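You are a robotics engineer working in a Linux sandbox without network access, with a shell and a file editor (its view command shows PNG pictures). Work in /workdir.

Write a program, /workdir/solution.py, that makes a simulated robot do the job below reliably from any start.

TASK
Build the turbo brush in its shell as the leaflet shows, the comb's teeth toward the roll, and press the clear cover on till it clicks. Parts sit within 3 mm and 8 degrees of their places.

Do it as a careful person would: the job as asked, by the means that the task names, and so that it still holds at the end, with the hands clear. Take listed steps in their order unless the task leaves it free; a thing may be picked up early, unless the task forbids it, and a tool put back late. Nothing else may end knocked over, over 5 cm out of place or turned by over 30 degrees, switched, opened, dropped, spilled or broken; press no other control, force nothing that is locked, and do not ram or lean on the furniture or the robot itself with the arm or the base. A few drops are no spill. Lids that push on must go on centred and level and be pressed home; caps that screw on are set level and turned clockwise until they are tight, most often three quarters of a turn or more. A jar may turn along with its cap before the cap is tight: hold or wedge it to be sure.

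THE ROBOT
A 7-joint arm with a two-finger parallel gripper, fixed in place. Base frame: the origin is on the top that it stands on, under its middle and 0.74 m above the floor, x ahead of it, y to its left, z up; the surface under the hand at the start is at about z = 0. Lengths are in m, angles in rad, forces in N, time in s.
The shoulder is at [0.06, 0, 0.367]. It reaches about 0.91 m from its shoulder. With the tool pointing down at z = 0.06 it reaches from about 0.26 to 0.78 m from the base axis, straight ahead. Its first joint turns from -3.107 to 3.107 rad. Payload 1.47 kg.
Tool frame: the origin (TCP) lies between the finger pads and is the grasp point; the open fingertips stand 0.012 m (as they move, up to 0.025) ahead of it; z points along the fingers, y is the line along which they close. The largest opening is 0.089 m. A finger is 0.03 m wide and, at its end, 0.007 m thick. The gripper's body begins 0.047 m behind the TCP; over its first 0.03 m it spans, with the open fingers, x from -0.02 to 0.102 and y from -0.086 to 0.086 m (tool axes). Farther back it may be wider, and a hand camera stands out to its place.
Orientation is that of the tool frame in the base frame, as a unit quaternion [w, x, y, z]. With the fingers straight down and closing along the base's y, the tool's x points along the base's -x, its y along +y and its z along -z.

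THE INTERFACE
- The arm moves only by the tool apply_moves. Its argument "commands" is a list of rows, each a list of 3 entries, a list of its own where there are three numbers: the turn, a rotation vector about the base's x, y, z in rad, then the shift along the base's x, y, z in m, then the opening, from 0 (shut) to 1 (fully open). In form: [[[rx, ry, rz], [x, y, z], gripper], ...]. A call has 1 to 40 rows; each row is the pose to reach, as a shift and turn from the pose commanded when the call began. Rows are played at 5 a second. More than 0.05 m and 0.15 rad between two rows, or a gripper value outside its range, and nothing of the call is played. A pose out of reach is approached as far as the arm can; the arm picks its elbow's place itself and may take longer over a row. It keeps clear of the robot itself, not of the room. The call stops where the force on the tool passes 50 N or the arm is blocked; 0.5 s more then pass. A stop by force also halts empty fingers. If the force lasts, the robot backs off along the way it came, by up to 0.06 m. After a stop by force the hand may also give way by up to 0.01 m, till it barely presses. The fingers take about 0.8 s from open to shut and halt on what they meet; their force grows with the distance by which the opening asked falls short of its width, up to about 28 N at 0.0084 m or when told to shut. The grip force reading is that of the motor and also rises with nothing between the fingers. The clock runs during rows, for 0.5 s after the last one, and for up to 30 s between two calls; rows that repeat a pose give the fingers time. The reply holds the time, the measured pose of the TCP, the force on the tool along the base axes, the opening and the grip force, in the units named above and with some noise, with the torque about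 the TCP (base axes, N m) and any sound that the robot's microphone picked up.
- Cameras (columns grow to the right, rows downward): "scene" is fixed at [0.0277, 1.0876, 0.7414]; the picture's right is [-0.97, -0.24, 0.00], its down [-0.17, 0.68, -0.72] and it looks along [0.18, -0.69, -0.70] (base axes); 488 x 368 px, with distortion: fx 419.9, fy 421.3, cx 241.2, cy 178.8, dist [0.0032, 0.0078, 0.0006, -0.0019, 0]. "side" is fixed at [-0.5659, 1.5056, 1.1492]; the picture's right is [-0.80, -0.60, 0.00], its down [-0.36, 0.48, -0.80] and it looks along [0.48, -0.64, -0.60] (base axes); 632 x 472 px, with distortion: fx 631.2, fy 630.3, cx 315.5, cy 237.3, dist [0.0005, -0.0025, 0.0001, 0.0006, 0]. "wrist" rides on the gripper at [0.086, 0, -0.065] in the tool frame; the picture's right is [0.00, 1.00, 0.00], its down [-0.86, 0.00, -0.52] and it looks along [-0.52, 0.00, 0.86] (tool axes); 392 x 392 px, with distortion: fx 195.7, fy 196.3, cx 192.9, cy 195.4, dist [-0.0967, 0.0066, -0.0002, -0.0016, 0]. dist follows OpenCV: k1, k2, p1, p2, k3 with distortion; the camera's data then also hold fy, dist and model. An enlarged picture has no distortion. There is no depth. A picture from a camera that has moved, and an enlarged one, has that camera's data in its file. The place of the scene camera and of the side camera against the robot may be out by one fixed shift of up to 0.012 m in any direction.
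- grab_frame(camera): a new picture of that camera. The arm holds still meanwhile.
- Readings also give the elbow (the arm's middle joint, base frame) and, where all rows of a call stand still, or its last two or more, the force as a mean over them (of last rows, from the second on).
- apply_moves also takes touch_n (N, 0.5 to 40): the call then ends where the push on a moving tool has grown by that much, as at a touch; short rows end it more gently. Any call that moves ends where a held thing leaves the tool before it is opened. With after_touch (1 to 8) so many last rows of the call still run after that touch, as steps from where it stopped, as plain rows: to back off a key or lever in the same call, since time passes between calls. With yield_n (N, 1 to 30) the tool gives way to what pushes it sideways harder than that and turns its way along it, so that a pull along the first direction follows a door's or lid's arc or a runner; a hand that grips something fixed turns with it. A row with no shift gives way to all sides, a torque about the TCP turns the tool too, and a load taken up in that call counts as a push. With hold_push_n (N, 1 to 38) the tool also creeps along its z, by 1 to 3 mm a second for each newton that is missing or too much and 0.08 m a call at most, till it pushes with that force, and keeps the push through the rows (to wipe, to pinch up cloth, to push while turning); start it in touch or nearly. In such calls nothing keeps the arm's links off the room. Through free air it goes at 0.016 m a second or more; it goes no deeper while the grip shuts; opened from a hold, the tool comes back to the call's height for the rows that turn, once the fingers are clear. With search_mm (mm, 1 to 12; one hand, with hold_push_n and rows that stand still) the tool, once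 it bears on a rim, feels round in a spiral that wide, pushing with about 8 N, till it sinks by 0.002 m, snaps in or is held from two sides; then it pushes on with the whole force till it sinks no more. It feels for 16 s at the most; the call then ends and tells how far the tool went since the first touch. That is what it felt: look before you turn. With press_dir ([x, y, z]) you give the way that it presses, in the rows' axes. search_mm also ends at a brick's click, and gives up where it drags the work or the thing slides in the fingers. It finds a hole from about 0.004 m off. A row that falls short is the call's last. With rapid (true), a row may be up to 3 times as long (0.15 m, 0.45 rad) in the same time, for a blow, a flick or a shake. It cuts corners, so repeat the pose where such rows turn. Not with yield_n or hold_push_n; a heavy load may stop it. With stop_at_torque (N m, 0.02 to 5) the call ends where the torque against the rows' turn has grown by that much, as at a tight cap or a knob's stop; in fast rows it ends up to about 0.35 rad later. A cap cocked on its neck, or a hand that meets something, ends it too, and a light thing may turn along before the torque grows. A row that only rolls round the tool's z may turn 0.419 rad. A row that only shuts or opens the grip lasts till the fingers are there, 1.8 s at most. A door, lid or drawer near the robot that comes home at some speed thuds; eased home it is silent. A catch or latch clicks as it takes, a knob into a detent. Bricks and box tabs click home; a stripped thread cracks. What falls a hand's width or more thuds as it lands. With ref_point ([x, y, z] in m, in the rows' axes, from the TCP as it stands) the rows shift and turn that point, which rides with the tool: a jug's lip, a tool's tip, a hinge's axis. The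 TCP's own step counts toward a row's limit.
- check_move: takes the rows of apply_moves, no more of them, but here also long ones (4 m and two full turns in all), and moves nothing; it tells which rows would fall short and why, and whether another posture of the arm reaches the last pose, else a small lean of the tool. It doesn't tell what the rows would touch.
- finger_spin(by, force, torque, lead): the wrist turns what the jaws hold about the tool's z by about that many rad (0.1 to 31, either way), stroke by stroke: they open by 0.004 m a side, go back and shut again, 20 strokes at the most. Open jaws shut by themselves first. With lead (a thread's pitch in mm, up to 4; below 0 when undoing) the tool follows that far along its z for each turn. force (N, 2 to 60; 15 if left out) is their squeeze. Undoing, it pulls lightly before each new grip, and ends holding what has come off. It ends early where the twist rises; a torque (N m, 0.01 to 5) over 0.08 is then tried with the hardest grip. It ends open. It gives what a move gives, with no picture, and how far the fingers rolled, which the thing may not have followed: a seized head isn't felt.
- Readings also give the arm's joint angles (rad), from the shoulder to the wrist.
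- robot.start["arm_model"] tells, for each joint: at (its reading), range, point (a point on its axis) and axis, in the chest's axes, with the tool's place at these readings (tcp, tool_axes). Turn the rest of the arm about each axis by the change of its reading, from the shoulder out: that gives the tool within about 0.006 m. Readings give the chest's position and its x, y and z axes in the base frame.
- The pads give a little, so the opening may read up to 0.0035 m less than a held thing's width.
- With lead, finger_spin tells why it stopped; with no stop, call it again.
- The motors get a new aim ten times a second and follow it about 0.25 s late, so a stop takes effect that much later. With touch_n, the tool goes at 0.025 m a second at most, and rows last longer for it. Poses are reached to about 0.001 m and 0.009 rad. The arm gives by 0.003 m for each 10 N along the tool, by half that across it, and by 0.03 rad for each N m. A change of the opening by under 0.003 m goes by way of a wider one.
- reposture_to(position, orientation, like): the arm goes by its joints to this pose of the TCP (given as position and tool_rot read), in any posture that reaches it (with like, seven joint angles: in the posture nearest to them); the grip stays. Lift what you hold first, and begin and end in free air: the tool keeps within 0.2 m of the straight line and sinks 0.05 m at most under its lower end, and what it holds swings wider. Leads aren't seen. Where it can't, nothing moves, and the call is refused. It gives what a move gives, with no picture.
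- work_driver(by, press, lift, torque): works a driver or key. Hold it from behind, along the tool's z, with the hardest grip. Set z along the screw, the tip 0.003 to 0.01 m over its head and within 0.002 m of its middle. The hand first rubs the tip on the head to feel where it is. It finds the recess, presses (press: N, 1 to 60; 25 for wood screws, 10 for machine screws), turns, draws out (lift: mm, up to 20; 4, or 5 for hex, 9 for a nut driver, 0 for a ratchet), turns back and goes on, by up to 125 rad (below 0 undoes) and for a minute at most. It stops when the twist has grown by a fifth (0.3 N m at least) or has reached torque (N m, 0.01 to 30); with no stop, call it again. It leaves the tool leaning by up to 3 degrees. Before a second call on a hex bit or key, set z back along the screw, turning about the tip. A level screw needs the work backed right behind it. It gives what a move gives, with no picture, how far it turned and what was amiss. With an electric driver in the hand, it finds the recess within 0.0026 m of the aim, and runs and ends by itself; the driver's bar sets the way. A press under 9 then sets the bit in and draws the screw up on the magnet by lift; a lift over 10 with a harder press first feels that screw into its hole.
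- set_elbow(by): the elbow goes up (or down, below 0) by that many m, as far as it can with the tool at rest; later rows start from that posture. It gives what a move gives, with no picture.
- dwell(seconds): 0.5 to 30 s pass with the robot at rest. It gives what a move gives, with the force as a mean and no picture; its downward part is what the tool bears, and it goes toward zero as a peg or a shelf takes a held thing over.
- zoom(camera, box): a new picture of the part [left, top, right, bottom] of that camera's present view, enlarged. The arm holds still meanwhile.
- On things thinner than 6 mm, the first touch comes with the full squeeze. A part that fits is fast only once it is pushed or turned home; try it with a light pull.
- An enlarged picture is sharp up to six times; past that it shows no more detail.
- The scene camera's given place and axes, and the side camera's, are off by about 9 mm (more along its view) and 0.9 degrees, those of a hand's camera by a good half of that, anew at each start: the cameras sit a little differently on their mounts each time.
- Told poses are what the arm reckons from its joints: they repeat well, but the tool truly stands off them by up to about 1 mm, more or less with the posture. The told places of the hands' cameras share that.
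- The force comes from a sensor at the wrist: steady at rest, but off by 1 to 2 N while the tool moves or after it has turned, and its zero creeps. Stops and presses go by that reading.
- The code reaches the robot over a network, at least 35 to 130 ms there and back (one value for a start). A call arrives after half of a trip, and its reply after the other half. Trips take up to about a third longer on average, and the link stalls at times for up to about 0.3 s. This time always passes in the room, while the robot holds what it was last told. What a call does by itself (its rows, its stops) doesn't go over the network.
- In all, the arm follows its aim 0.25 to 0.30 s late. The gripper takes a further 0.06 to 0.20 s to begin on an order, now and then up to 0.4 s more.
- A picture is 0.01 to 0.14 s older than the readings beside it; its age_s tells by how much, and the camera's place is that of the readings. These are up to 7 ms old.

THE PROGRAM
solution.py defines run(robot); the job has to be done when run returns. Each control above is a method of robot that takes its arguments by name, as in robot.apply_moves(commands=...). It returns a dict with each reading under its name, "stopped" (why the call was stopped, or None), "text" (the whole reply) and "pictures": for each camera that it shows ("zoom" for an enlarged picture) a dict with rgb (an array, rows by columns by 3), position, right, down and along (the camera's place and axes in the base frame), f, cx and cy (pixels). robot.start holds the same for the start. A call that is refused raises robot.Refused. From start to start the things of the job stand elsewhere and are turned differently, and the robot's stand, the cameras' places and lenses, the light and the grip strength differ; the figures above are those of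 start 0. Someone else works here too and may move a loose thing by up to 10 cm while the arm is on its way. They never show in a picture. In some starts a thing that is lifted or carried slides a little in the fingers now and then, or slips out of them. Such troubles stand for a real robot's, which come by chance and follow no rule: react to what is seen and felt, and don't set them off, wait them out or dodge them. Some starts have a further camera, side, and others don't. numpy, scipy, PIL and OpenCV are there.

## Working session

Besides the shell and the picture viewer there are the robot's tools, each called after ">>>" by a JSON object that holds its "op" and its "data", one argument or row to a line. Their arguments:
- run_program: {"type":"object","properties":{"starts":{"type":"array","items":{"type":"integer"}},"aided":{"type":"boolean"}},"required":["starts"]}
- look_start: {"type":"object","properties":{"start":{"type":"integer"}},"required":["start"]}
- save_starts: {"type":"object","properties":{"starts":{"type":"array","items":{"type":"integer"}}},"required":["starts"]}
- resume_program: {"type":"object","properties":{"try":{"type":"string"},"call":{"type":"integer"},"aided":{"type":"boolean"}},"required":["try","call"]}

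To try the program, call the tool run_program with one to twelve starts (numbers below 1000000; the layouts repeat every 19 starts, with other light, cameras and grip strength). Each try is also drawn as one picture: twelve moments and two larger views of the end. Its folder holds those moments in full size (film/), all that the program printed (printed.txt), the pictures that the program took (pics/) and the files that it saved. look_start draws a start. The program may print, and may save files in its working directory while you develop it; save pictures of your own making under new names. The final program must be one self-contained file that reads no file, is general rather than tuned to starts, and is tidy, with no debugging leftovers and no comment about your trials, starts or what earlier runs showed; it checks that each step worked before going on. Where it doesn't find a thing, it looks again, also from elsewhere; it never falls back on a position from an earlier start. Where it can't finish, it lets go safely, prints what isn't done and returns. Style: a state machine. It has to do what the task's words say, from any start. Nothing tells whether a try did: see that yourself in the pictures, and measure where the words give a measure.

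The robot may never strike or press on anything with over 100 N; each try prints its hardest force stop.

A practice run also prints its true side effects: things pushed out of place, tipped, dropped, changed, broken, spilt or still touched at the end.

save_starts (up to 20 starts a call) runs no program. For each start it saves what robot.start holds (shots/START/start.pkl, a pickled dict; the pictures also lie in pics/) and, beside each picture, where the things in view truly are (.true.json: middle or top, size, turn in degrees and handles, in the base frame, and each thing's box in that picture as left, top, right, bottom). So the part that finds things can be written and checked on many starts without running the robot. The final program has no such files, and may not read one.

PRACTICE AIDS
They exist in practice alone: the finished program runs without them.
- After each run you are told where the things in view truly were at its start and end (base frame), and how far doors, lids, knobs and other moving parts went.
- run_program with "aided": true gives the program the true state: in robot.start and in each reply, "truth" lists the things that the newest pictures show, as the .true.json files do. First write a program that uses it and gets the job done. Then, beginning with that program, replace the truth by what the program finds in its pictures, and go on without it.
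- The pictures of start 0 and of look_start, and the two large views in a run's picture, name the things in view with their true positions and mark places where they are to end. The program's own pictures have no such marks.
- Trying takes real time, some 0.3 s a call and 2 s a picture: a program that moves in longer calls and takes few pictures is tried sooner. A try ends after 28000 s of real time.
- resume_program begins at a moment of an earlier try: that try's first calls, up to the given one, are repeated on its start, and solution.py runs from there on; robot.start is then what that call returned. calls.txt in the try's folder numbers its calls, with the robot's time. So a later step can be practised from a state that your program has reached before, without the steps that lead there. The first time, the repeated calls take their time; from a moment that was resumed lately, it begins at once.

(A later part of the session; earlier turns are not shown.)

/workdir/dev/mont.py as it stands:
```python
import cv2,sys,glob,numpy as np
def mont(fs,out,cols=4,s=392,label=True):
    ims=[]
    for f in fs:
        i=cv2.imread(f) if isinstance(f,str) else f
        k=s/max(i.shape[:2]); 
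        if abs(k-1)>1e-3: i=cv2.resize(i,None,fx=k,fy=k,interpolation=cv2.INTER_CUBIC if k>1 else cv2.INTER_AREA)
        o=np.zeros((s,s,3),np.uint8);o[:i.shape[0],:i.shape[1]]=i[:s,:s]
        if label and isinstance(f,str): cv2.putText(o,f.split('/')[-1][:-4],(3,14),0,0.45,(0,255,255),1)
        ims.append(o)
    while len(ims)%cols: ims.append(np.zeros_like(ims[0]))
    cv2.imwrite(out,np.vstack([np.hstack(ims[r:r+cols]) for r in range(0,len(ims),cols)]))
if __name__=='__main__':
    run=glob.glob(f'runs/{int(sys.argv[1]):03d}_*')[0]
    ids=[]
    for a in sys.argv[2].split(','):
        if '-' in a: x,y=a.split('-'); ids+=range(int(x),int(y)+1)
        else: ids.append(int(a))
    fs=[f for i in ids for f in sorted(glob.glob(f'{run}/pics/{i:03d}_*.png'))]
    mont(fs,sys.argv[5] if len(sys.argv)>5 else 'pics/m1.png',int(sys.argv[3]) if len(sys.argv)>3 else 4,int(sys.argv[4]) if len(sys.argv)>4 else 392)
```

>>> {"op": "run_program", "data": {
  "starts": [10,3],
  "aided": true
}}

```text
start 10: the program ran to its end; ended at 998 s after 728 calls; force stops 0; side effects: none; picture: runs/022_start10/film.png
truly, at the start (base frame, m): red comb middle [0.306, -0.026, 0.024], turned -114.0 degrees; bearing block middle [0.308, 0.201, 0.013], turned -43.0 degrees; bearing block middle [0.307, 0.048, 0.022], turned -48.0 degrees; small brush roll middle [0.538, 0.328, 0.034], turned -129.0 degrees; green turbine middle [0.601, 0.279, 0.034], turned -129.0 degrees; orange gear middle [0.698, 0.256, 0.034], turned -129.0 degrees; hose neck middle [0.615, 0.106, 0.019], turned -165.0 degrees; clear turbo brush cover middle [0.37, -0.162, 0.029], turned -140.0 degrees; turbo brush shell middle [0.462, 0.097, 0.026], turned -135.0 degrees; turbo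 brush leaflet middle [0.662, -0.149, 0.133], turned -134.0 degrees; comb board middle [0.278, -0.014, 0.011], turned -114.0 degrees; axle board middle [0.611, 0.269, 0.019], turned -129.0 degrees
truly, at the end (base frame, m): red comb middle [0.414, 0.144, 0.028], turned -135.0 degrees; bearing block middle [0.476, 0.178, 0.026], turned 45.0 degrees; bearing block middle [0.381, 0.081, 0.026], turned -135.0 degrees; small brush roll middle [0.429, 0.13, 0.028], turned -135.0 degrees; green turbine middle [0.481, 0.101, 0.036], turned -135.0 degrees; orange gear middle [0.49, 0.149, 0.036], turned 45.0 degrees; hose neck middle [0.413, 0.404, 0.019], turned -176.0 degrees; clear turbo brush cover middle [0.37, -0.162, 0.029], turned -140.0 degrees; axle board middle [0.611, 0.269, 0.019], turned -129.0 degrees; turbo brush shell middle [0.462, 0.097, 0.026], turned -135.0 degrees
'lik 0.33', 'lik 0.33', 'lik 0.26', 'lik 0.23', 'lik 0.14', 'lik 0.22', 'hand [ 0. -0.  0.  0. -0. -0.]'] -> SET_DOWN
[682 t927 r929]     apply {'touch_n': 5.0} [-181.28 -252.09   60.01] F [-0.   0.  -0.3] T [-0.01  0.01  0.  ] 34.3  
[683 t929 r931]     apply {'touch_n': 3} [-181.42 -252.22   40.41] F [ 0.   -0.28 -0.  ] T [0.02 0.02 0.01] 34.3 stopped in row 12: the force on the tool changed by as much as was ask 
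[683 t932 r931] SET_DOWN hose neck  ['set 0.20', 'lik 0.22', 'lik 0.23', 'lik 0.22', 'lik 0.23', 'lik 0.23', 'lik 0.23', 'lik 0.23', 'lik 0.13', 'lik 0.19', 'lik 0.20', 'lik 0.23', 'hand [-0.7  0.  -1.8  0.  -2.3 -0.1]'] -> LET_GO
[686 t937 r933] LET_GO hose neck [-180.   -250.01   19.19    3.22    1.5  -131.26] off seat [369.8 138.6]  -> LOOK
[692 t944 r938] LOOK hose neck [-182.44 -251.64   19.42    3.74    1.73 -131.19] off seat [372.4 138.7] ['set 0.74'] -> PLAN
[692 t944 r939] PLAN hose neck cost 0.8 w 35 seat True grip [-0.    0.   20.44] lean 3 0  -> PICK
[701 t960 r948] PICK hose neck  ['lik 0.36'] -> CARRY
CARRY: the hose neck sits strangely in the fingers
[706 t965 r954] RECOVER hose neck  ['set 0.31', 'lik 0.30', 'lik 0.30', 'lik 0.30', 'lik 0.30', 'lik 0.26', 'lik 0.30', 'lik 0.30', 'lik 0.22', 'lik 0.25', 'lik 0.16', 'lik 0.27', 'hand [-1.6 -0.1 -1.2 -0.   1.1 -0.1]'] -> CARRY
[712 t974 r962] CARRY hose neck  ['set 0.34', 'lik 0.29', 'lik 0.29', 'lik 0.29', 'lik 0.29', 'lik 0.29', 'lik 0.29', 'lik 0.29', 'lik 0.19', 'lik 0.23', 'lik 0.24', 'lik 0.20', 'hand [-0.   0.  -0.1  0.  -0.  -0. ]'] -> SET_DOWN
[717 t976 r968]     apply {'touch_n': 5.0} [-180.92 -251.32   60.01] F [ 0.07 -0.07 -0.  ] T [0.01 0.01 0.  ] 34.3  
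[718 t979 r970]     apply {'touch_n': 3} [-181.42 -251.8    39.91] F [-0.07 -0.07  0.3 ] T [ 0.02 -0.06 -0.01] 34.3 stopped in row 12: the force on the tool changed by as much as was ask 
[718 t982 r970] SET_DOWN hose neck  ['set 0.27', 'lik 0.31', 'lik 0.31', 'lik 0.31', 'lik 0.31', 'lik 0.31', 'lik 0.31', 'lik 0.31', 'lik 0.21', 'lik 0.27', 'lik 0.26', 'lik 0.25', 'hand [-0.1 -0.  -0.3 -0.  -0.2 -0. ]'] -> LET_GO
[721 t986 r972] LET_GO hose neck [-180.   -250.01   19.19    3.22    1.5  -131.26] off seat [369.8 138.6]  -> LOOK
[727 t994 r977] LOOK hose neck [-182.16 -251.91   19.25    2.96    1.37 -131.07] off seat [372.5 138.8] ['set 0.82'] -> PLAN
[727 t994 r977] PLAN hose neck cost 0.8 w 35 seat False grip [-0.    0.   20.44] lean 3 3  -> PARK
[728 t998 r979] PARK hose neck   -> DONE
Not in place: hose neck, cover

start 3: the program ran to its end; ended at 999 s after 720 calls; force stops 0; side effects: tb neck on the floor; picture: runs/022_start3/film.png
truly, at the start (base frame, m): red comb middle [0.737, 0.133, 0.024], turned 9.0 degrees; bearing block middle [0.742, 0.197, 0.013], turned -153.0 degrees; bearing block middle [0.541, 0.331, 0.013], turned -119.0 degrees; small brush roll middle [0.294, 0.195, 0.034], turned -2.0 degrees; green turbine middle [0.296, 0.275, 0.034], turned -2.0 degrees; orange gear middle [0.255, 0.366, 0.034], turned -2.0 degrees; hose neck middle [0.379, 0.312, 0.028], turned -179.0 degrees; clear turbo brush cover middle [0.819, 0.329, 0.029], turned -2.0 degrees; turbo brush shell middle [0.555, 0.208, 0.026], turned 0.0 degrees; axle board middle [0.298, 0.289, 0.019], turned -2.0 degrees; comb board middle [0.741, 0.104, 0.011], turned 9.0 degrees; turbo brush leaflet middle [0.555, 0.536, 0.133], turned 0.0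 degrees
truly, at the end (base frame, m): red comb middle [0.555, 0.139, 0.035], turned 3.0 degrees; bearing block middle [0.488, 0.162, 0.026], turned 180.0 degrees; bearing block middle [0.623, 0.162, 0.026], turned -180.0 degrees; small brush roll middle [0.555, 0.162, 0.028], turned 0.0 degrees; green turbine middle [0.539, 0.22, 0.036], turned 0.0 degrees; orange gear middle [0.499, 0.192, 0.036], turned -179.0 degrees; hose neck middle [0.717, -0.374, -0.721], turned 120.0 degrees; clear turbo brush cover middle [0.819, 0.329, 0.029], turned -2.0 degrees; comb board middle [0.741, 0.104, 0.011], turned 9.0 degrees; turbo brush shell middle [0.555, 0.208, 0.026], turned 0.0 degrees
.01  0.01 -0.  ] 34.9 stopped in row 12: the force on the tool changed by as much as was ask 
[675 t938 r913] SET_DOWN hose neck  ['set 0.28', 'lik 0.31', 'lik 0.31', 'lik 0.31', 'lik 0.31', 'lik 0.18', 'lik 0.22', 'lik 0.21', 'lik 0.18', 'lik 0.20', 'lik 0.09', 'lik 0.10', 'hand [ 0.1 -0.   0.   0.  -0.1 -0.1]'] -> LET_GO
[678 t943 r916] LET_GO hose neck [  30.01 -259.99   19.19   -0.99    2.73   39.45] off seat [334.3  50.6]  -> LOOK
[684 t949 r921] LOOK hose neck [  29.61 -259.77   19.71   -1.06    2.95   39.54] off seat [334.1  50.5] ['set 0.72'] -> PLAN
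[684 t949 r922] PLAN hose neck cost 0.8 w 35 seat True grip [-0.    0.   20.44] lean 3 0  -> PICK
[693 t967 r932] PICK hose neck  ['lik 0.49'] -> CARRY
CARRY: the hose neck sits strangely in the fingers
[698 t971 r938] RECOVER hose neck  ['set 0.33', 'lik 0.34', 'lik 0.34', 'lik 0.34', 'lik 0.34', 'lik 0.19', 'lik 0.23', 'lik 0.23', 'lik 0.17', 'lik 0.17', 'lik 0.12', 'lik 0.13', 'hand [-0.6  1.  -0.5  0.  -0.4 -0.3]'] -> CARRY
[704 t980 r946] CARRY hose neck  ['set 0.37', 'lik 0.41', 'lik 0.41', 'lik 0.41', 'lik 0.41', 'lik 0.23', 'lik 0.28', 'lik 0.27', 'lik 0.22', 'lik 0.23', 'lik 0.15', 'lik 0.16', 'hand [-0.1  0.1  0.1  0.   0.   0. ]'] -> SET_DOWN
SET_DOWN: the hose neck sits strangely in the fingers
[709 t988 r954] RECOVER hose neck  ['set 0.26', 'lik 0.29', 'lik 0.29', 'lik 0.29', 'lik 0.29', 'lik 0.19', 'lik 0.29', 'lik 0.29', 'lik 0.18', 'lik 0.19', 'lik 0.11', 'lik 0.11', 'hand [ 0.   0.  -0.   0.  -0.   0.1]'] -> CARRY
CARRY: the hose neck sits strangely in the fingers
[714 t992 r960] RECOVER hose neck  ['set 0.32', 'lik 0.34', 'lik 0.34', 'lik 0.34', 'lik 0.34', 'lik 0.19', 'lik 0.23', 'lik 0.21', 'lik 0.16', 'lik 0.16', 'lik 0.15', 'lik 0.11', 'hand [ 0.2 -0.  -1.9  0.  -3.6  0. ]'] -> CARRY
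[719 t995 r966]     repos {} [  33.09 -258.97  127.13] F [-0.6  0.8  1. ] T [-0.1  -0.13 -0.01] 0.0 the held thing left the tool; the commanded pose is now the measured o ['heard: thud, thud']
CARRY: the arm was stopped on its way
[719 t998 r966] RECOVER hose neck  ['set 0.32', 'lik 0.36', 'lik 0.36', 'lik 0.36', 'lik 0.22', 'lik 0.20', 'lik 0.32', 'lik 0.36', 'lik 0.17', 'lik 0.17', 'lik 0.11', 'lik 0.10', 'hand [-0. -0. -0.  0.  0.  0.]'] -> PARK
[720 t998 r967]     apply {'touch_n': 15} [  32.99 -258.97  127.03] F [-0.1  0.3  0.2] T [-0.04 -0.02  0.  ] 0.0 stopped in row 1: the held thing left the tool; the commanded pose is  
[720 t999 r967] PARK hose neck   -> DONE
Not in place: hose neck, cover
```

```bash
cd /workdir; cat > dev/lg.sh <<'E'
#!/bin/bash
# lg.sh run from to
sed -E "s/('lik [0-9.]+', ){4,}/.. /g; s/stopped in row ([0-9]+): the force on the tool changed.*/TOUCH \1/; s/ +/ /g; s/'//g" /workdir/runs/$1*/printed.txt | awk -v a=${2:-0} -v b=${3:-99999} '{if (match($0,/^\[[0-9]+/)) n=substr($0,2,RLENGTH-1)+0; if (n>=a && n<=b) print}' | cut -c1-${W:-230}
E
chmod +x dev/lg.sh; dev/lg.sh 022_start10 0 470
```

```text
[11 t7 r13] FIND_SHELL earing block [sea 0.67, set 0.70] -> CALIBRATE
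[26 t28 r30] CALIBRATE earing block shell [ 461.91 97.01 0.06 -0.03 0.04 -135.09] err [ 1. -1.29 3.42 -7.92 -4.24 5.53] -> SURVEY
[58 t48 r83] SURVEY earing block block [ 36. -181. 3.] block [144. -75. 9.] comb [198. -25. 11.] roll [-218. -110. 34.] gear [-280. 55. 33.] rbine [-227. -30. 33.] neck [-114. 102. 19.] cover [249. 119. -1.] boards [array([199., -
[64 t86 r102] LOOK earing block [ 36.16 -181.41 -0.15 1.37 0.42 -87.89] off seat [171. 87.9] [set 0.75] -> PLAN
[64 t86 r102] PLAN earing block cost 0.3 w 8 seat True grip [-0. -0. 41.37] lean 1 0 -> PICK
[73 t102 r113] PICK earing block [lik 0.83] -> CARRY
[77 t108 r120] CARRY earing block [set 0.74, hand [-0.2 0. 0. -0.4 -0.4 -0.1]] -> SET_DOWN
[80 t110 r122] apply {touch_n: 5.0} [-66.51 -46.67 73.62] F [-0.21 -0.07 -0.3 ] T [ 0.01 -0.03 -0. ] 8.2 
[81 t111 r124] apply {touch_n: 3} [-66.73 -46.3 54.32] F [ 0.21 -0.21 0.5 ] T [0.04 0.06 0. ] 8.2 TOUCH 12
[83 t115 r126] SET_DOWN earing block [set 0.78, hand [ 0. -0.1 0. 0. -0.1 0.2], set 0.73, hand [ 0. -0.3 0.3 -0.1 -0.1 0.1]] -> LET_GO
[88 t121 r131] LET_GO earing block [-67.35 -46.38 13. -0.31 -0.05 -0.14] off seat [0.3 0.3] [lik 0.87] -> LOOK
[94 t127 r136] LOOK earing block [143.59 -74.44 9.5 0.44 0.28 -93.34] off seat [81.5 86.7] [set 0.82] -> PLAN
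[94 t127 r139] PLAN earing block cost 0.7 w 8 seat True grip [-0. -0. 41.37] lean 0 0 -> PICK
[103 t145 r151] PICK earing block [lik 0.87] -> CARRY
[107 t151 r158] CARRY earing block [set 0.75, hand [-0.1 0.5 -0.6 -0.3 -0.5 -0. ]] -> SET_DOWN
[110 t152 r161] apply {touch_n: 5.0} [ 68.68 -45.91 74.2 ] F [-0.14 0.14 0. ] T [-0.02 -0.02 0.01] 8.2 
[111 t154 r164] apply {touch_n: 3} [ 68.04 -45.41 56.5 ] F [ 0.42 -0.28 0.4 ] T [0.01 0.04 0. ] 8.2 TOUCH 12
[113 t158 r166] SET_DOWN earing block [set 0.79, hand [-0. -0.2 0.2 -0.2 -0. 0.2], set 0.74, hand [-0. -0.9 -1. -0.2 -0.1 0.1]] -> LET_GO
[118 t164 r170] LET_GO earing block [ 68.11 -45.37 12.75 0.06 -0.58 179.63] off seat [1. 0.5] [lik 0.81] -> LOOK
[124 t170 r178] LOOK comb [198.48 -24.62 10.02 -0.9 -0.38 21.28] off seat [202.6 21.3] [set 0.82, sea 0.82] -> PLAN
[124 t170 r178] PLAN comb cost 0.5 w 3 seat True grip [-0. 0. 47.29] lean 1 0 -> PICK
[133 t190 r192] PICK comb [lik 0.83] -> CARRY
[137 t196 r198] CARRY comb [set 0.77, hand [-0.4 0.1 -0.7 0.7 -0.3 0.1]] -> SET_DOWN
[140 t197 r202] apply {touch_n: 5.0} [ 0.55 -68.64 79.7 ] F [-0.28 -0.14 -0. ] T [ 0.01 -0.04 -0. ] 2.7 
[141 t198 r203] apply {touch_n: 3} [ 0.2 -68.85 73.6 ] F [0.21 0.07 0.5 ] T [-0.01 0.03 0. ] 2.7 TOUCH 5
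[142 t200 r204] apply {} [ 0.41 -69.21 81.6 ] F [-0.07 0.07 -0.2 ] T [-0.01 -0.01 -0. ] 2.7 
[142 t201 r204] SET_DOWN comb [set 0.78, hand [ 0.5 0.1 0.5 0. -0.1 -0.2]] -> SET_DOWN
[145 t202 r207] apply {touch_n: 5.0} [ 1.19 -68.43 79.5 ] F [ 0. -0.14 0.1 ] T [ 0.02 -0.01 0.01] 2.7 
[146 t204 r209] apply {touch_n: 3} [ 1.25 -68.2 61.4 ] F [-0.14 -0. 0.3 ] T [ 0. -0.04 0.01] 2.7 TOUCH 12
[148 t208 r212] SET_DOWN comb [set 0.78, hand [-0.2 -0.1 -0.3 -0.1 0.1 0. ], set 0.76, hand [ 0.1 -0. 0.2 0.1 -0.1 0. ]] -> LET_GO
[153 t214 r215] LET_GO comb [ 0.44 -69.08 13.08 -0.16 0.14 0.18] off seat [0.5 0.3] [lik 0.83] -> LOOK
[159 t221 r222] LOOK brush roll [-217.44 -110.1 33.94 0.04 -0.14 5.77] off seat [226.8 5.8] [set 0.75] -> PLAN
[159 t221 r237] PLAN brush roll cost 2.4 w 32 seat True grip [-0. 0. 17.65] lean 10 40 -> PICK
[168 t252 r255] PICK brush roll [lik 0.72] -> CARRY
[172 t258 r260] CARRY brush roll [set 0.67, hand [-0.1 -0.1 -0.1 0. 0.1 -0.4]] -> SET_DOWN
[175 t259 r265] apply {touch_n: 5.0} [ -0.14 -34.34 68.52] F [-0. 0. -0.8] T [-0.02 -0.01 -0. ] 32.3 
[176 t261 r267] apply {touch_n: 3} [ 0.07 -34.68 49.22] F [ 0.14 0. -0.3 ] T [ 0.04 0.03 -0.01] 32.3 
[178 t265 r269] SET_DOWN brush roll [set 0.68, hand [ 0.2 -0.1 0.3 -0. -0. 0.2], set 0.65, hand [ 0.1 0.1 0.1 -0. -0.1 0. ]] -> LET_GO
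[183 t271 r275] LET_GO brush roll [ 0.09 -46.84 28.33 -40. -0.17 0.14] off seat [0.9 0.2] [lik 0.64] -> LOOK
[189 t278 r280] LOOK gear [-279.56 54.37 34.41 0.28 0.07 -174.32] off seat [234.1 5.7] [set 0.70] -> PLAN
[189 t278 r280] PLAN gear cost 0.3 w 8 seat True grip [-0. -0. 33.87] lean 0 0 -> PICK
[198 t292 r290] PICK gear [lik 0.82] -> CARRY
[202 t300 r300] CARRY gear [set 0.69, hand [-0.2 0.5 -0.4 -0. -0.2 -0.2]] -> SET_DOWN
[205 t301 r303] apply {touch_n: 5.0} [-55.52 -16.54 89.44] F [-0.14 -0. -0.2 ] T [ 0.01 -0.02 -0. ] 8.2 
[206 t302 r305] apply {touch_n: 3} [-55.74 -16.74 69.64] F [0.28 0. 0.3 ] T [0.01 0.02 0. ] 8.2 TOUCH 12
[208 t306 r307] SET_DOWN gear [set 0.71, hand [-0. 0.1 -0.2 -0. -0.2 0.2], set 0.64, hand [-0.1 -0.3 0.7 0. -0.1 0.2]] -> LET_GO
[213 t312 r312] LET_GO gear [-56.39 -16.7 36.02 -0. 0.22 0.09] off seat [0.8 0.2] [lik 0.83] -> LOOK
[219 t319 r318] LOOK turbine [-227.24 -30.74 34.98 0.03 0.14 5.61] off seat [215. 5.6] [set 0.69] -> PLAN
[219 t319 r318] PLAN turbine cost 0.1 w 42.9 seat True grip [16.3 0. 16.67] lean 0 10 -> PICK
PICK: the turbine has moved
[225 t328 r322] RECOVER turbine [lik 0.00] -> SURVEY
[257 t346 r355] SURVEY turbine rbine [-210. -103. 29.] neck [-114. 102. 19.] cover [249. 118. -1.] boards [array([198., -25.]), array([-227., -16.])] [sea 0.69, sea 0.54, sea 0.77, sea 0.74, sea 0.60] -> LOOK
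[263 t366 r366] LOOK turbine [-209.56 -102.35 30.88 0.05 0.1 -4.18] off seat [224.1 4.2] [set 0.75] -> PLAN
[263 t366 r366] PLAN turbine cost 0.1 w 42.9 seat True grip [16.3 0. 16.67] lean 0 10 -> PICK
[272 t382 r376] PICK turbine [lik 0.75] -> CARRY
[276 t388 r382] CARRY turbine [set 0.76, hand [-0.2 0.2 0.3 0. 0.1 -0. ]] -> SET_DOWN
[279 t389 r385] apply {touch_n: 5.0} [ 0.09 8.09 71.15] F [ 0.14 0. -0.3 ] T [-0. 0.01 0.01] 42.8 
[280 t391 r388] apply {touch_n: 3} [ 0.37 7.53 52.35] F [-0.14 -0.28 0.3 ] T [ 0. -0. 0.01] 42.8 TOUCH 11
[282 t395 r390] SET_DOWN turbine [set 0.71, hand [-0. 0. -0.1 -0. 0.3 -0.2], set 0.73, hand [-0.1 -0. 0.2 -0. -0.3 -0.2]] -> LET_GO
[287 t401 r394] LET_GO turbine [-16.56 10.65 36.44 10. 0.05 0.39] off seat [0.8 0.4] [lik 0.78] -> LOOK
[293 t408 r400] LOOK hose neck [-114.51 102.29 20.11 3.44 1.93 -118.08] off seat [119.3 151.7] [set 0.78] -> PLAN
[293 t408 r401] PLAN hose neck cost 0.8 w 35 seat True grip [-0. 0. 20.44] lean 3 0 -> PICK
[302 t424 r412] PICK hose neck [lik 0.58] -> CARRY
[310 t436 r426] CARRY hose neck [set 0.29, .. set 0.43, hand [ -4.3 1.1 -23.4 0.4 -35.3 -1.7]] -> SET_DOWN
[315 t439 r439] apply {touch_n: 5.0} [-0.43 73.28 76.69] F [ 0.43 -1.13 1. ] T [0.16 0.06 0. ] 34.7 
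[316 t446 r442] apply {touch_n: 3} [-0.29 73.57 60.49] F [ 0.21 -0.49 0.5 ] T [ 0.04 -0.02 0.01] 34.7 TOUCH 11
[317 t449 r444] apply {} [-0.14 73.28 79.29] F [-0.14 0. -0.5 ] T [ 0.01 -0.02 -0. ] 34.7 
[317 t451 r444] SET_DOWN hose neck [set 0.22, .. set 0.27, .. set 0.35, lik 0.35, lik 0.14, lik 0.14, hand [15. -0.9 16.7 -0.6 35.8 1.5]] -> SET_DOWN
SET_DOWN: the hose neck sits strangely in the fingers
[322 t458 r452] RECOVER hose neck [set 0.24, .. hand [ 0. -0. 0.1 -0. 0.1 0.2]] -> CARRY
CARRY: the hose neck sits strangely in the fingers
[326 t460 r457] RECOVER hose neck [set 0.36, .. hand [ 2.1 0.1 1.1 0. -1.4 -0.2]] -> CARRY
CARRY: the hose neck sits strangely in the fingers
[330 t465 r464] RECOVER hose neck [set 0.34, .. hand [-0. 0. -0. 0. 0.1 0. ]] -> CARRY
[336 t477 r476] CARRY hose neck [set 0.29, .. hand [ 0. 0. -0. -0. -0.1 0. ]] -> SET_DOWN
[341 t480 r482] apply {touch_n: 5.0} [-181.28 -251.53 59.21] F [-0.5 0.21 -0.3 ] T [-0.04 -0.06 -0. ] 34.7 
[342 t482 r485] apply {touch_n: 3} [-180.78 -251.87 39.91] F [ 0. -0.28 0.5 ] T [ 0.04 -0.01 -0. ] 34.7 TOUCH 12
[342 t485 r485] SET_DOWN hose neck [set 0.24, .. hand [-2.1 -0.1 -1.2 -0. 1.3 0. ]] -> LET_GO
[345 t490 r487] LET_GO hose neck [-180. -250.01 19.19 3.22 1.5 -131.26] off seat [369.8 138.6] -> LOOK
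[351 t497 r492] LOOK hose neck [-183.73 -249.54 19.46 3.46 1.58 -130.62] off seat [371.2 139.3] [set 0.79] -> PLAN
[351 t497 r493] PLAN hose neck cost 0.8 w 35 seat True grip [-0. 0. 20.44] lean 3 0 -> PICK
[360 t517 r504] PICK hose neck [lik 0.42] -> CARRY
CARRY: the hose neck sits strangely in the fingers
[365 t522 r511] RECOVER hose neck [set 0.26, .. hand [-0. 0.2 -0.1 -0. 0.1 -0.2]] -> CARRY
CARRY: the hose neck sits strangely in the fingers
[370 t527 r518] RECOVER hose neck [set 0.15, .. hand [ 0. 0. 0. 0. -0. 0.1]] -> CARRY
CARRY: the hose neck sits strangely in the fingers
[375 t532 r525] RECOVER hose neck [set 0.22, .. hand [ 0. 0. -0. 0. 0.1 0. ]] -> CARRY
[381 t540 r535] CARRY hose neck [set 0.19, .. hand [ 0. -0. -0. 0. -0.1 -0. ]] -> SET_DOWN
[386 t542 r541] apply {touch_n: 5.0} [-181.28 -250.68 58.02] F [ 0.07 -0.21 -0.1 ] T [ 0.04 0.01 -0. ] 34.7 
[387 t545 r543] apply {touch_n: 3} [-180.5 -250.6 39.72] F [-0.21 -0.07 0.2 ] T [-0.02 -0.01 -0. ] 34.7 TOUCH 12
[387 t548 r543] SET_DOWN hose neck [set 0.15, .. hand [-0.1 -0. 0.1 -0. 0.1 -0.1]] -> LET_GO
[390 t552 r546] LET_GO hose neck [-180. -250.01 19.19 3.22 1.5 -131.26] off seat [369.8 138.6] -> LOOK
[396 t558 r552] LOOK hose neck [-179.1 -249.92 19.83 3.87 1.79 -131.04] off seat [369.2 138.8] [set 0.79] -> PLAN
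[396 t558 r552] PLAN hose neck cost 0.8 w 35 seat True grip [-0. 0. 20.44] lean 3 0 -> PICK
[405 t575 r563] PICK hose neck [lik 0.46] -> CARRY
CARRY: the hose neck sits strangely in the fingers
[410 t580 r570] RECOVER hose neck [set 0.28, .. hand [-2.4 -0.1 -1.4 -0. 0.9 -0.4]] -> CARRY
CARRY: the hose neck sits strangely in the fingers
[414 t582 r576] RECOVER hose neck [set 0.26, .. hand [ 0.1 -0. 0.1 0. -0. 0. ]] -> CARRY
CARRY: the hose neck sits strangely in the fingers
[418 t587 r583] RECOVER hose neck [set 0.23, .. hand [ 0. -0. 0. 0. 0. 0.]] -> CARRY
[424 t597 r593] CARRY hose neck [set 0.27, .. hand [-0.1 0. -0.1 0. 0. 0.1]] -> SET_DOWN
[429 t600 r600] apply {touch_n: 5.0} [-181.56 -252.38 59.91] F [ 0. -0.14 -0.3 ] T [ 0.01 0. -0. ] 34.7 
[430 t603 r602] apply {touch_n: 3} [-181.63 -252.29 39.91] F [-0.35 -0.21 0.4 ] T [ 0.03 -0.04 0.01] 34.7 TOUCH 12
[430 t606 r602] SET_DOWN hose neck [set 0.24, .. hand [-0.1 -0. -0.3 0. -0.3 0. ]] -> LET_GO
[433 t610 r605] LET_GO hose neck [-180. -250.01 19.19 3.22 1.5 -131.26] off seat [369.8 138.6] -> LOOK
[439 t618 r611] LOOK hose neck [-178.45 -254.82 19.4 3.72 1.77 -132.38] off seat [373.2 137.5] [set 0.73] -> PLAN
[439 t618 r612] PLAN hose neck cost 0.8 w 35 seat True grip [-0. 0. 20.44] lean 3 0 -> PICK
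[448 t634 r623] PICK hose neck [lik 0.39] -> CARRY
CARRY: the hose neck sits strangely in the fingers
[453 t639 r629] RECOVER hose neck [set 0.25, .. hand [-2. -0.1 -1.3 -0. 1.5 -0.1]] -> CARRY
CARRY: the hose neck sits strangely in the fingers
[458 t643 r635] RECOVER hose neck [set 0.32, .. hand [ 0. -0. -0. 0. 0. -0.]] -> CARRY
CARRY: the hose neck sits strangely in the fingers
[463 t648 r642] RECOVER hose neck [set 0.26, .. hand [ 0. 0. 0. 0. 0. -0.]] -> CARRY
[469 t656 r651] CARRY hose neck [set 0.29, .. hand [ 0. -0. -0. 0. -0. 0.]] -> SET_DOWN
SET_DOWN: the hose neck has slipped out
```

```bash
cd /workdir; ls runs/022_start10/o29* runs/022_start10/o30* runs/022_start10/o31[0-5]* | grep -v like | xargs -n1 basename | tr '\n' ' '; python - <<'E'
import sys,glob
sys.path.insert(0,'/workdir/dev')
from mont import mont
d='/workdir/runs/022_start10/'
fs=sorted([f for f in glob.glob(d+'o*.jpg') if 290<=int(f.split('/')[-1][1:4])<=316 and ('settle' in f or '/o298' in f)],key=lambda f:int(f.split('/')[-1].split('_')[1]))
print([f.split('/')[-1] for f in fs])
mont(fs[:8],'/workdir/pics/m1.png',4,450)
E
W=200 dev/lg.sh 022_start3 58 300
```

```text
o293_57_settle.jpg o293_58_settle.jpg o304_60_settle.jpg o306_83_settle.jpg o306_84_settle.jpg o312_85_settle.jpg o314_104_settle.jpg o314_105_settle.jpg o314_94_settle.jpg o314_95_settle.jpg ['o293_57_settle.jpg', 'o293_58_settle.jpg', 'o298_59_like.jpg', 'o304_60_settle.jpg', 'o306_83_settle.jpg', 'o306_84_settle.jpg', 'o312_85_settle.jpg', 'o314_94_settle.jpg', 'o314_95_settle.jpg', 'o314_104_settle.jpg', 'o314_105_settle.jpg']
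[58 t48 r81] SURVEY earing block block [187. -11. -0.] block [-14. 123. -1.] comb [182. -76. 9.] roll [-261. -13. 33.] gear [-300. 159. 33.] rbine [-260. 67. 33.] neck [-176. 104. 28.] cover [264. 122
[64 t86 r100] LOOK earing block [187.07 -11.06 0.29 0.16 -0.1 22.81] off seat [257.1 22.8] [set 0.62] -> PLAN
[64 t86 r100] PLAN earing block cost 0.3 w 8 seat True grip [-0. -0. 41.37] lean 0 0 -> PICK
[73 t103 r112] PICK earing block [lik 0.73] -> CARRY
[79 t111 r122] CARRY earing block [set 0.48, lik 0.51, lik 0.81, set 0.84, .. hand [-1.1 0.4 -0.1 -0.5 -0.6 -0.6]] -> SET_DOWN
[82 t112 r125] apply {touch_n: 5.0} [-68.3 -46.52 72.95] F [ 0.2 -0.2 -0.2] T [0.03 0.03 0.01] 8.0 
[83 t114 r127] apply {touch_n: 3} [-67.31 -46.34 54.15] F [-0.3 -0. 0.5] T [-0.02 0.01 0. ] 8.0 TOUCH 12
[85 t118 r130] SET_DOWN earing block [set 0.76, hand [-0.1 -0.2 0.1 -0. 0.1 0.1], set 0.69, hand [-0. -0.6 0.4 -0.4 -0.1 0.1]] -> LET_GO
[90 t124 r134] LET_GO earing block [-68.18 -46.08 13.31 -0.57 -0.29 0.28] off seat [1. 0.7] [lik 0.87] -> LOOK
[96 t130 r138] LOOK earing block [ -14.15 122.02 0.31 -0.32 -0.51 -119.43] off seat [187.2 60.6] [set 0.61] -> PLAN
[96 t130 r138] PLAN earing block cost 0.3 w 8 seat True grip [-0. -0. 41.37] lean 0 0 -> PICK
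[105 t147 r150] PICK earing block [lik 0.81] -> CARRY
[109 t153 r158] CARRY earing block [set 0.62, hand [-0.3 0.5 -0.3 -0.2 -0.1 -0.5]] -> SET_DOWN
[112 t154 r160] apply {touch_n: 5.0} [ 68. -45.96 73.58] F [-0.2 -0. 0.1] T [ 0. -0.03 0. ] 8.0 
[113 t155 r163] apply {touch_n: 3} [ 67.89 -45.97 54.58] F [0.4 0.2 0.3] T [ 0.01 -0.01 0. ] 8.0 TOUCH 12
[115 t159 r165] SET_DOWN earing block [set 0.68, hand [-0.1 -0. 0. -0. 0. -0.2], set 0.62, hand [-0. 0.1 0. 0.4 0.2 -0.2]] -> LET_GO
[120 t165 r169] LET_GO earing block [ 67.61 -45.62 13.06 -0.97 0.88 -179.63] off seat [0.5 0.9] [lik 0.83] -> LOOK
[126 t173 r178] LOOK comb [182.55 -76.11 10.18 0.72 -0.15 9.02] off seat [182.4 9. ] [set 0.79, sea 0.79] -> PLAN
[126 t173 r178] PLAN comb cost 0.0 w 3 seat True grip [-0. 0. 47.29] lean 1 0 -> PICK
[135 t191 r192] PICK comb [lik 0.73] -> CARRY
[139 t197 r199] CARRY comb [set 0.71, hand [ 2.8 -0.2 0.1 2.4 -3.9 -0.3]] -> SET_DOWN
[142 t198 r202] apply {touch_n: 5.0} [ 2.03 -67.93 81.13] F [ 0. -0.1 -0.2] T [ 0.02 0.01 -0. ] 2.8 
[143 t200 r204] apply {touch_n: 3} [ 3.02 -68.14 68.93] F [-0.3 0. 0.8] T [-0.02 0.01 0. ] 2.8 TOUCH 9
[144 t202 r205] apply {} [ 2.43 -68.23 84.13] F [ 0.2 0. -0.2] T [-0. 0.03 -0.01] 2.8 
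[144 t204 r205] SET_DOWN comb [set 0.65, hand [ 2.2 -0.2 -1.7 -0.4 -5.2 -0.2]] -> SET_DOWN
[147 t205 r209] apply {touch_n: 5.0} [ 19.53 -68.81 85.32] F [ 0.3 0. -0.1] T [-0.01 0.05 0.01] 2.8 
[148 t208 r211] apply {touch_n: 3} [ 19.73 -69.11 80.62] F [-0.4 0.1 0.3] T [-0.01 -0.03 0.01] 2.8 TOUCH 5
[149 t210 r212] apply {} [ 19.44 -69.31 89.62] F [-0. 0.3 0.1] T [-0.03 -0.02 0.03] 2.8 
[149 t211 r212] SET_DOWN comb [set 0.70, hand [ 7.2 -0.2 -8.2 -1.3 -24. -0.4]] -> SET_DOWN
[152 t212 r215] apply {touch_n: 5.0} [ 10.24 -69.72 90.53] F [-0. 0.1 -0.3] T [-0.01 -0. 0. ] 2.8 
[153 t214 r217] apply {touch_n: 3} [ 10.73 -70.32 79.33] F [0.2 0.1 0.7] T [-0.01 -0. 0.01] 2.8 TOUCH 8
[154 t216 r218] apply {} [ 10.84 -70.11 93.33] F [ 0.1 -0.2 0. ] T [ 0.02 0. -0.01] 2.8 
[154 t218 r218] SET_DOWN comb [set 0.62, hand [ 3.5 -0.1 -2.7 -1. 4.4 0. ]] -> SET_DOWN
[157 t219 r221] apply {touch_n: 5.0} [ 13.34 -70.01 90.62] F [-0.2 -0. 0.2] T [ 0. -0.04 -0.01] 2.8 
[158 t221 r224] apply {touch_n: 3} [ 13.53 -70.02 79.32] F [-0.1 0.2 0.3] T [-0.03 -0. 0.02] 2.8 TOUCH 8
[159 t223 r226] apply {} [ 13.54 -69.81 93.12] F [-0.1 -0.1 -0.2] T [ 0.01 -0.01 -0.01] 2.8 
[159 t224 r226] SET_DOWN comb [set 0.63, hand [-3.1 -0.1 -0.5 -0.4 0.7 -0.1]] -> SET_DOWN
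[162 t226 r229] apply {touch_n: 5.0} [ 14.94 -70.61 90.42] F [-0.1 0.3 -0.2] T [-0.04 -0.01 0.03] 2.8 
[163 t227 r231] apply {touch_n: 3} [ 16.13 -70.52 78.72] F [ 0.2 -0.2 0.4] T [ 0.03 -0.03 -0.01] 2.8 TOUCH 8
[164 t229 r232] apply {} [ 16.14 -70.51 94.22] F [-0.2 -0.3 0.1] T [ 0.03 -0.05 -0.03] 2.8 
[164 t231 r232] SET_DOWN comb [set 0.63, hand [-2.1 -0.1 -0.7 -0.1 0.9 0.3]] -> SET_DOWN
[167 t232 r236] apply {touch_n: 5.0} [ 13.14 -69.81 92.52] F [0.2 0.3 0.2] T [-0.04 0.01 0.02] 2.8 
[168 t234 r238] apply {touch_n: 3} [ 13.13 -70.22 78.32] F [0.2 0.1 0.3] T [-0.02 -0.01 0.01] 2.8 TOUCH 9
[169 t236 r240] apply {} [ 13.34 -70.31 95.52] F [-0.1 -0.2 -0.1] T [ 0.03 -0.01 -0.02] 2.8 
[169 t238 r240] SET_DOWN comb [set 0.63, hand [-1.1 0. -0.6 -0.2 1.4 0.1]] -> SET_DOWN
[172 t239 r245] apply {touch_n: 5.0} [ 23.04 -71.6 92.72] F [-0.1 -0. 0. ] T [ 0.01 -0.03 0. ] 2.8 
[173 t241 r247] apply {touch_n: 3} [ 22.03 -71.61 79.12] F [-0.2 -0. 0. ] T [-0. 0.01 -0. ] 2.8 TOUCH 9
[174 t244 r249] apply {} [ 22.84 -72.1 96.52] F [-0.1 -0.1 -0.2] T [ 0.02 -0.01 -0.02] 2.8 
[174 t245 r249] SET_DOWN comb [set 0.65, hand [-5.3 0.1 -1.2 -0.8 -1.1 0.1]] -> SET_DOWN
[177 t246 r252] apply {touch_n: 5.0} [ 20.24 -71.8 93.72] F [ 0.2 -0.2 0. ] T [ 0.03 0.02 -0.01] 2.8 
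[178 t248 r254] apply {touch_n: 3} [ 19.73 -71.91 78.82] F [ 0.3 0. -0. ] T [ 0.02 0. -0. ] 2.8 TOUCH 10
SET_DOWN: the comb does not go in
[179 t254 r257] RECOVER comb [set 0.64, hand [ 0.7 -0. -0. 0.1 -0.5 -0. ]] -> CARRY
[183 t259 r262] CARRY comb [set 0.65, hand [-3.5 0.1 -1.3 -0.5 -0.6 -0. ]] -> SET_DOWN
[186 t260 r266] apply {touch_n: 5.0} [ 24.74 -72.1 95.12] F [-0. 0.1 -0.2] T [-0.01 0.01 0.01] 2.8 
[187 t262 r268] apply {touch_n: 3} [ 23.44 -72.41 82.32] F [-0.6 0.1 0. ] T [-0.01 0.05 0.01] 2.8 TOUCH 9
[188 t264 r270] apply {} [ 25.14 -72.19 98.62] F [ 0.3 0.1 -0.1] T [-0.03 0.04 0.01] 2.8 
[188 t266 r270] SET_DOWN comb [set 0.63, hand [-1.7 0. -0.4 0.1 1.7 0.2]] -> SET_DOWN
[191 t267 r273] apply {touch_n: 5.0} [ 27.34 -71.89 95.02] F [0. 0. 0.2] T [-0.01 -0.02 0.01] 2.8 
[192 t268 r275] apply {touch_n: 3} [ 26.44 -71.8 88.22] F [-1.5 -0.4 1.1] T [-0. 0.07 -0.01] 2.8 TOUCH 6
[193 t270 r276] apply {} [ 26.74 -72.29 98.02] F [-0. 0.1 -0.3] T [-0. 0.01 0.01] 2.8 
[193 t272 r276] SET_DOWN comb [set 0.65, hand [-0.3 -0. 0.2 -0.1 0.3 0. ]] -> SET_DOWN
[196 t273 r279] apply {touch_n: 5.0} [ 25.24 -72.29 95.72] F [-0.2 -0.2 -0.1] T [ 0.02 -0.03 -0.01] 2.8 
[197 t274 r281] apply {touch_n: 3} [ 24.54 -72.3 84.92] F [-0.6 -0.1 0. ] T [ 0.02 0.04 -0. ] 2.8 TOUCH 7
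[198 t276 r282] apply {} [ 25.55 -72.99 99.02] F [-0.1 0.1 -0. ] T [-0.01 -0.02 0. ] 2.8 
[198 t278 r282] SET_DOWN comb [set 0.65, hand [-0.4 0. -0.5 -0.1 -0. 0. ]] -> SET_DOWN
[201 t279 r285] apply {touch_n: 5.0} [ 26.04 -72.29 95.92] F [ 0.1 -0. -0.2] T [-0.01 0.03 0.01] 2.8 
[202 t280 r287] apply {touch_n: 3} [ 25.14 -72.3 85.72] F [-1.4 -0.4 0.6] T [-0. 0.05 -0.02] 2.8 TOUCH 7
[203 t282 r289] apply {} [ 26.34 -72.69 98.82] F [ 0.1 -0.1 0.1] T [ 0. -0.01 -0.01] 2.8 
[203 t284 r289] SET_DOWN comb [set 0.64, hand [ 0.1 -0. 0. 0.1 0. 0. ]] -> SET_DOWN
[206 t285 r292] apply {touch_n: 5.0} [ 26.84 -72.59 95.32] F [-0.1 -0. -0.2] T [ 0. -0.01 0.01] 2.8 
[207 t287 r294] apply {touch_n: 3} [ 26.34 -72.1 87.72] F [-1.6 -0.2 0.2] T [-0. 0.11 -0.01] 2.8 TOUCH 6
[208 t288 r296] apply {} [ 27.24 -71.99 98.92] F [-0. -0. -0.1] T [ 0. -0.01 -0.01] 2.8 
[208 t290 r296] SET_DOWN comb [set 0.63, hand [ 0.2 -0. 0.3 0. 0.1 -0. ]] -> SET_DOWN
[211 t291 r300] apply {touch_n: 5.0} [ 24.64 -72.3 95.72] F [-0.4 0.1 -0.3] T [-0.02 -0.05 0.01] 2.8 
[212 t292 r302] apply {touch_n: 3} [ 24.04 -72. 83.82] F [-0.1 -0.1 0.1] T [ 0.01 -0.02 -0.02] 2.8 TOUCH 8
[213 t295 r304] apply {} [ 24.14 -72.3 97.42] F [ 0. -0.2 -0.1] T [ 0.03 0. -0.01] 2.8 
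[213 t296 r304] SET_DOWN comb [set 0.65, hand [ 0.1 0. 0.1 -0.1 -0. 0. ]] -> SET_DOWN
[216 t297 r307] apply {touch_n: 5.0} [ 26.94 -71.89 95.32] F [ 0.1 0.1 -0.1] T [-0.01 0.01 0.01] 2.8 
[217 t299 r309] apply {touch_n: 3} [ 25.84 -71.9 87.22] F [-2.3 -0.3 0.5] T [-0.04 0.12 -0. ] 2.8 TOUCH 6
[218 t301 r311] apply {} [ 27.14 -72.69 98.32] F [-0.2 0.2 -0.2] T [-0.04 -0.02 0.02] 2.8 
[218 t302 r311] SET_DOWN comb [set 0.65, hand [-0.2 0. -0.2 -0.1 -0.1 -0. ]] -> SET_DOWN
[221 t303 r313] apply {touch_n: 5.0} [ 24.84 -72.5 95.62] F [-0.1 -0.3 -0.1] T [ 0.04 -0.02 -0.02] 2.8 
[222 t305 r315] apply {touch_n: 3} [ 24.14 -72.5 83.82] F [-0.7 0.2 0.1] T [-0.02 0.02 0.02] 2.8 TOUCH 8
SET_DOWN: the comb does not go in
[223 t310 r318] RECOVER comb [set 0.66, hand [-0.1 0. 0. 0. 0.1 0. ]] -> CARRY
[227 t315 r322] CARRY comb [set 0.65, hand [ 0.6 0. 0.1 0. -0.4 -0.1]] -> SET_DOWN
[230 t316 r325] apply {touch_n: 5.0} [ 24.54 -72.2 94.82] F [ 0.2 0. -0.1] T [-0. 0.02 0.01] 2.8 
[231 t318 r327] apply {touch_n: 3} [ 23.74 -72.4 83.42] F [-0. 0.2 -0. ] T [-0.05 -0.01 0.01] 2.8 TOUCH 8
[232 t320 r328] apply {} [ 24.54 -72.49 97.82] F [-0.2 -0.1 -0.1] T [ 0.01 -0.04 -0.02] 2.8 
[232 t322 r328] SET_DOWN comb [set 0.64, hand [-0.2 -0. 0.1 0.1 0.4 0.1]] -> SET_DOWN
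[235 t323 r331] apply {touch_n: 5.0} [ 26.54 -72.09 95.42] F [-0.1 -0. -0.1] T [ 0. -0.01 0. ] 2.8 
[236 t324 r333] apply {touch_n: 3} [ 25.54 -72.1 86.92] F [-0.6 0.1 0.4] T [-0.02 0.03 -0. ] 2.8 TOUCH 7
[237 t326 r334] apply {} [ 26.54 -71.89 98.22] F [ 0. -0.1 -0.1] T [ 0.02 -0.01 -0. ] 2.8 
[237 t328 r334] SET_DOWN comb [set 0.66, hand [-0.3 0. -0.1 -0. -0.1 -0. ]] -> SET_DOWN
[240 t329 r337] apply {touch_n: 5.0} [ 25.04 -72.19 96.02] F [-0. 0.2 -0.1] T [-0.03 -0.01 0.02] 2.8 
[241 t330 r339] apply {touch_n: 3} [ 24.74 -71.7 84.62] F [-2.5 -0.6 1.9] T [-0.01 0.06 -0.02] 2.8 TOUCH 8
[242 t332 r340] apply {} [ 25.64 -71.89 98.62] F [ 0.1 -0.2 -0.1] T [ 0.01 0.01 -0.02] 2.8 
[242 t334 r340] SET_DOWN comb [set 0.65, hand [-0.1 0. -0. 0. 0.1 0. ]] -> SET_DOWN
[245 t335 r344] apply {touch_n: 5.0} [ 26.04 -73.09 95.62] F [-0.1 0.2 0.2] T [-0.03 -0.03 0.02] 2.8 
[246 t336 r345] apply {touch_n: 3} [ 25.24 -72.5 85.52] F [-2.6 -0.1 1.5] T [-0.04 0.12 0.01] 2.8 TOUCH 7
[247 t338 r347] apply {} [ 26.44 -72.69 98.22] F [ 0.2 0.1 -0.4] T [-0.01 0.04 0.02] 2.8 
[247 t340 r347] SET_DOWN comb [set 0.65, hand [ 0.2 -0. -0. -0. -0.3 -0. ]] -> SET_DOWN
[250 t341 r350] apply {touch_n: 5.0} [ 26.24 -72.39 95.42] F [-0. 0.1 -0. ] T [-0.02 -0. 0.01] 2.8 
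[251 t343 r352] apply {touch_n: 3} [ 25.54 -72.7 85.62] F [-1.2 -0. 0.5] T [ 0.04 0.07 -0. ] 2.8 TOUCH 7
[252 t345 r353] apply {} [ 26.34 -72.59 98.62] F [ 0.1 0. -0. ] T [ 0.01 0. -0.01] 2.8 
[252 t346 r353] SET_DOWN comb [set 0.63, hand [ 1.4 -0. 0.1 0. -0.5 -0.1]] -> SET_DOWN
[255 t347 r356] apply {touch_n: 5.0} [ 17.04 -72.9 96.62] F [-0.2 -0. -0.1] T [ 0. -0.04 0. ] 2.8 
[256 t349 r359] apply {touch_n: 3} [ 17.63 -72.62 77.72] F [0.1 0. 0.2] T [ 0. -0.04 0. ] 2.8 TOUCH 12
[258 t353 r361] SET_DOWN comb [set 0.63, hand [ 3.8 0. -1. -0.1 2.4 -0.2], set 0.65, hand [ 0.8 -0.1 1.7 0.2 -2.4 -0. ]] -> LET_GO
[263 t359 r365] LET_GO comb [ 0.13 -70.41 12.79 0.37 -0.22 1.88] off seat [1.5 1.9] [lik 0.64] -> LOOK
[269 t367 r372] LOOK brush roll [-260.67 -13.29 34.5 -0.03 0.16 -2.11] off seat [262.8 2.1] [set 0.67] -> PLAN
[269 t367 r383] PLAN brush roll cost 2.0 w 32 seat True grip [-0. 0. 22.15] lean 0 30 -> PICK
[280 t397 r399] PICK brush roll [lik 0.64] -> CARRY
[284 t403 r405] CARRY brush roll [set 0.67, hand [-0.3 -0.9 -0.1 0. 0.3 -0.1]] -> SET_DOWN
[287 t404 r409] apply {touch_n: 5.0} [ -0.72 -35.04 73.91] F [-0.1 0.2 -0.4] T [-0.01 -0.02 0.01] 32.1 
[288 t406 r411] apply {touch_n: 3} [ -0.63 -35.25 54.11] F [ 0.3 -0.1 -0.3] T [ 0.04 0.04 -0.02] 32.1 
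[290 t410 r414] SET_DOWN brush roll [set 0.69, hand [ 0.2 -0.2 0.3 -0. -0.3 0.2], set 0.65, hand [ 0. 0.1 0.2 0. -0. -0.1]] -> LET_GO
[295 t416 r418] LET_GO brush roll [ 0.32 -46.75 27.83 -30. 0.23 0.39] off seat [0.8 0.4] [lik 0.65] -> LOOK
```

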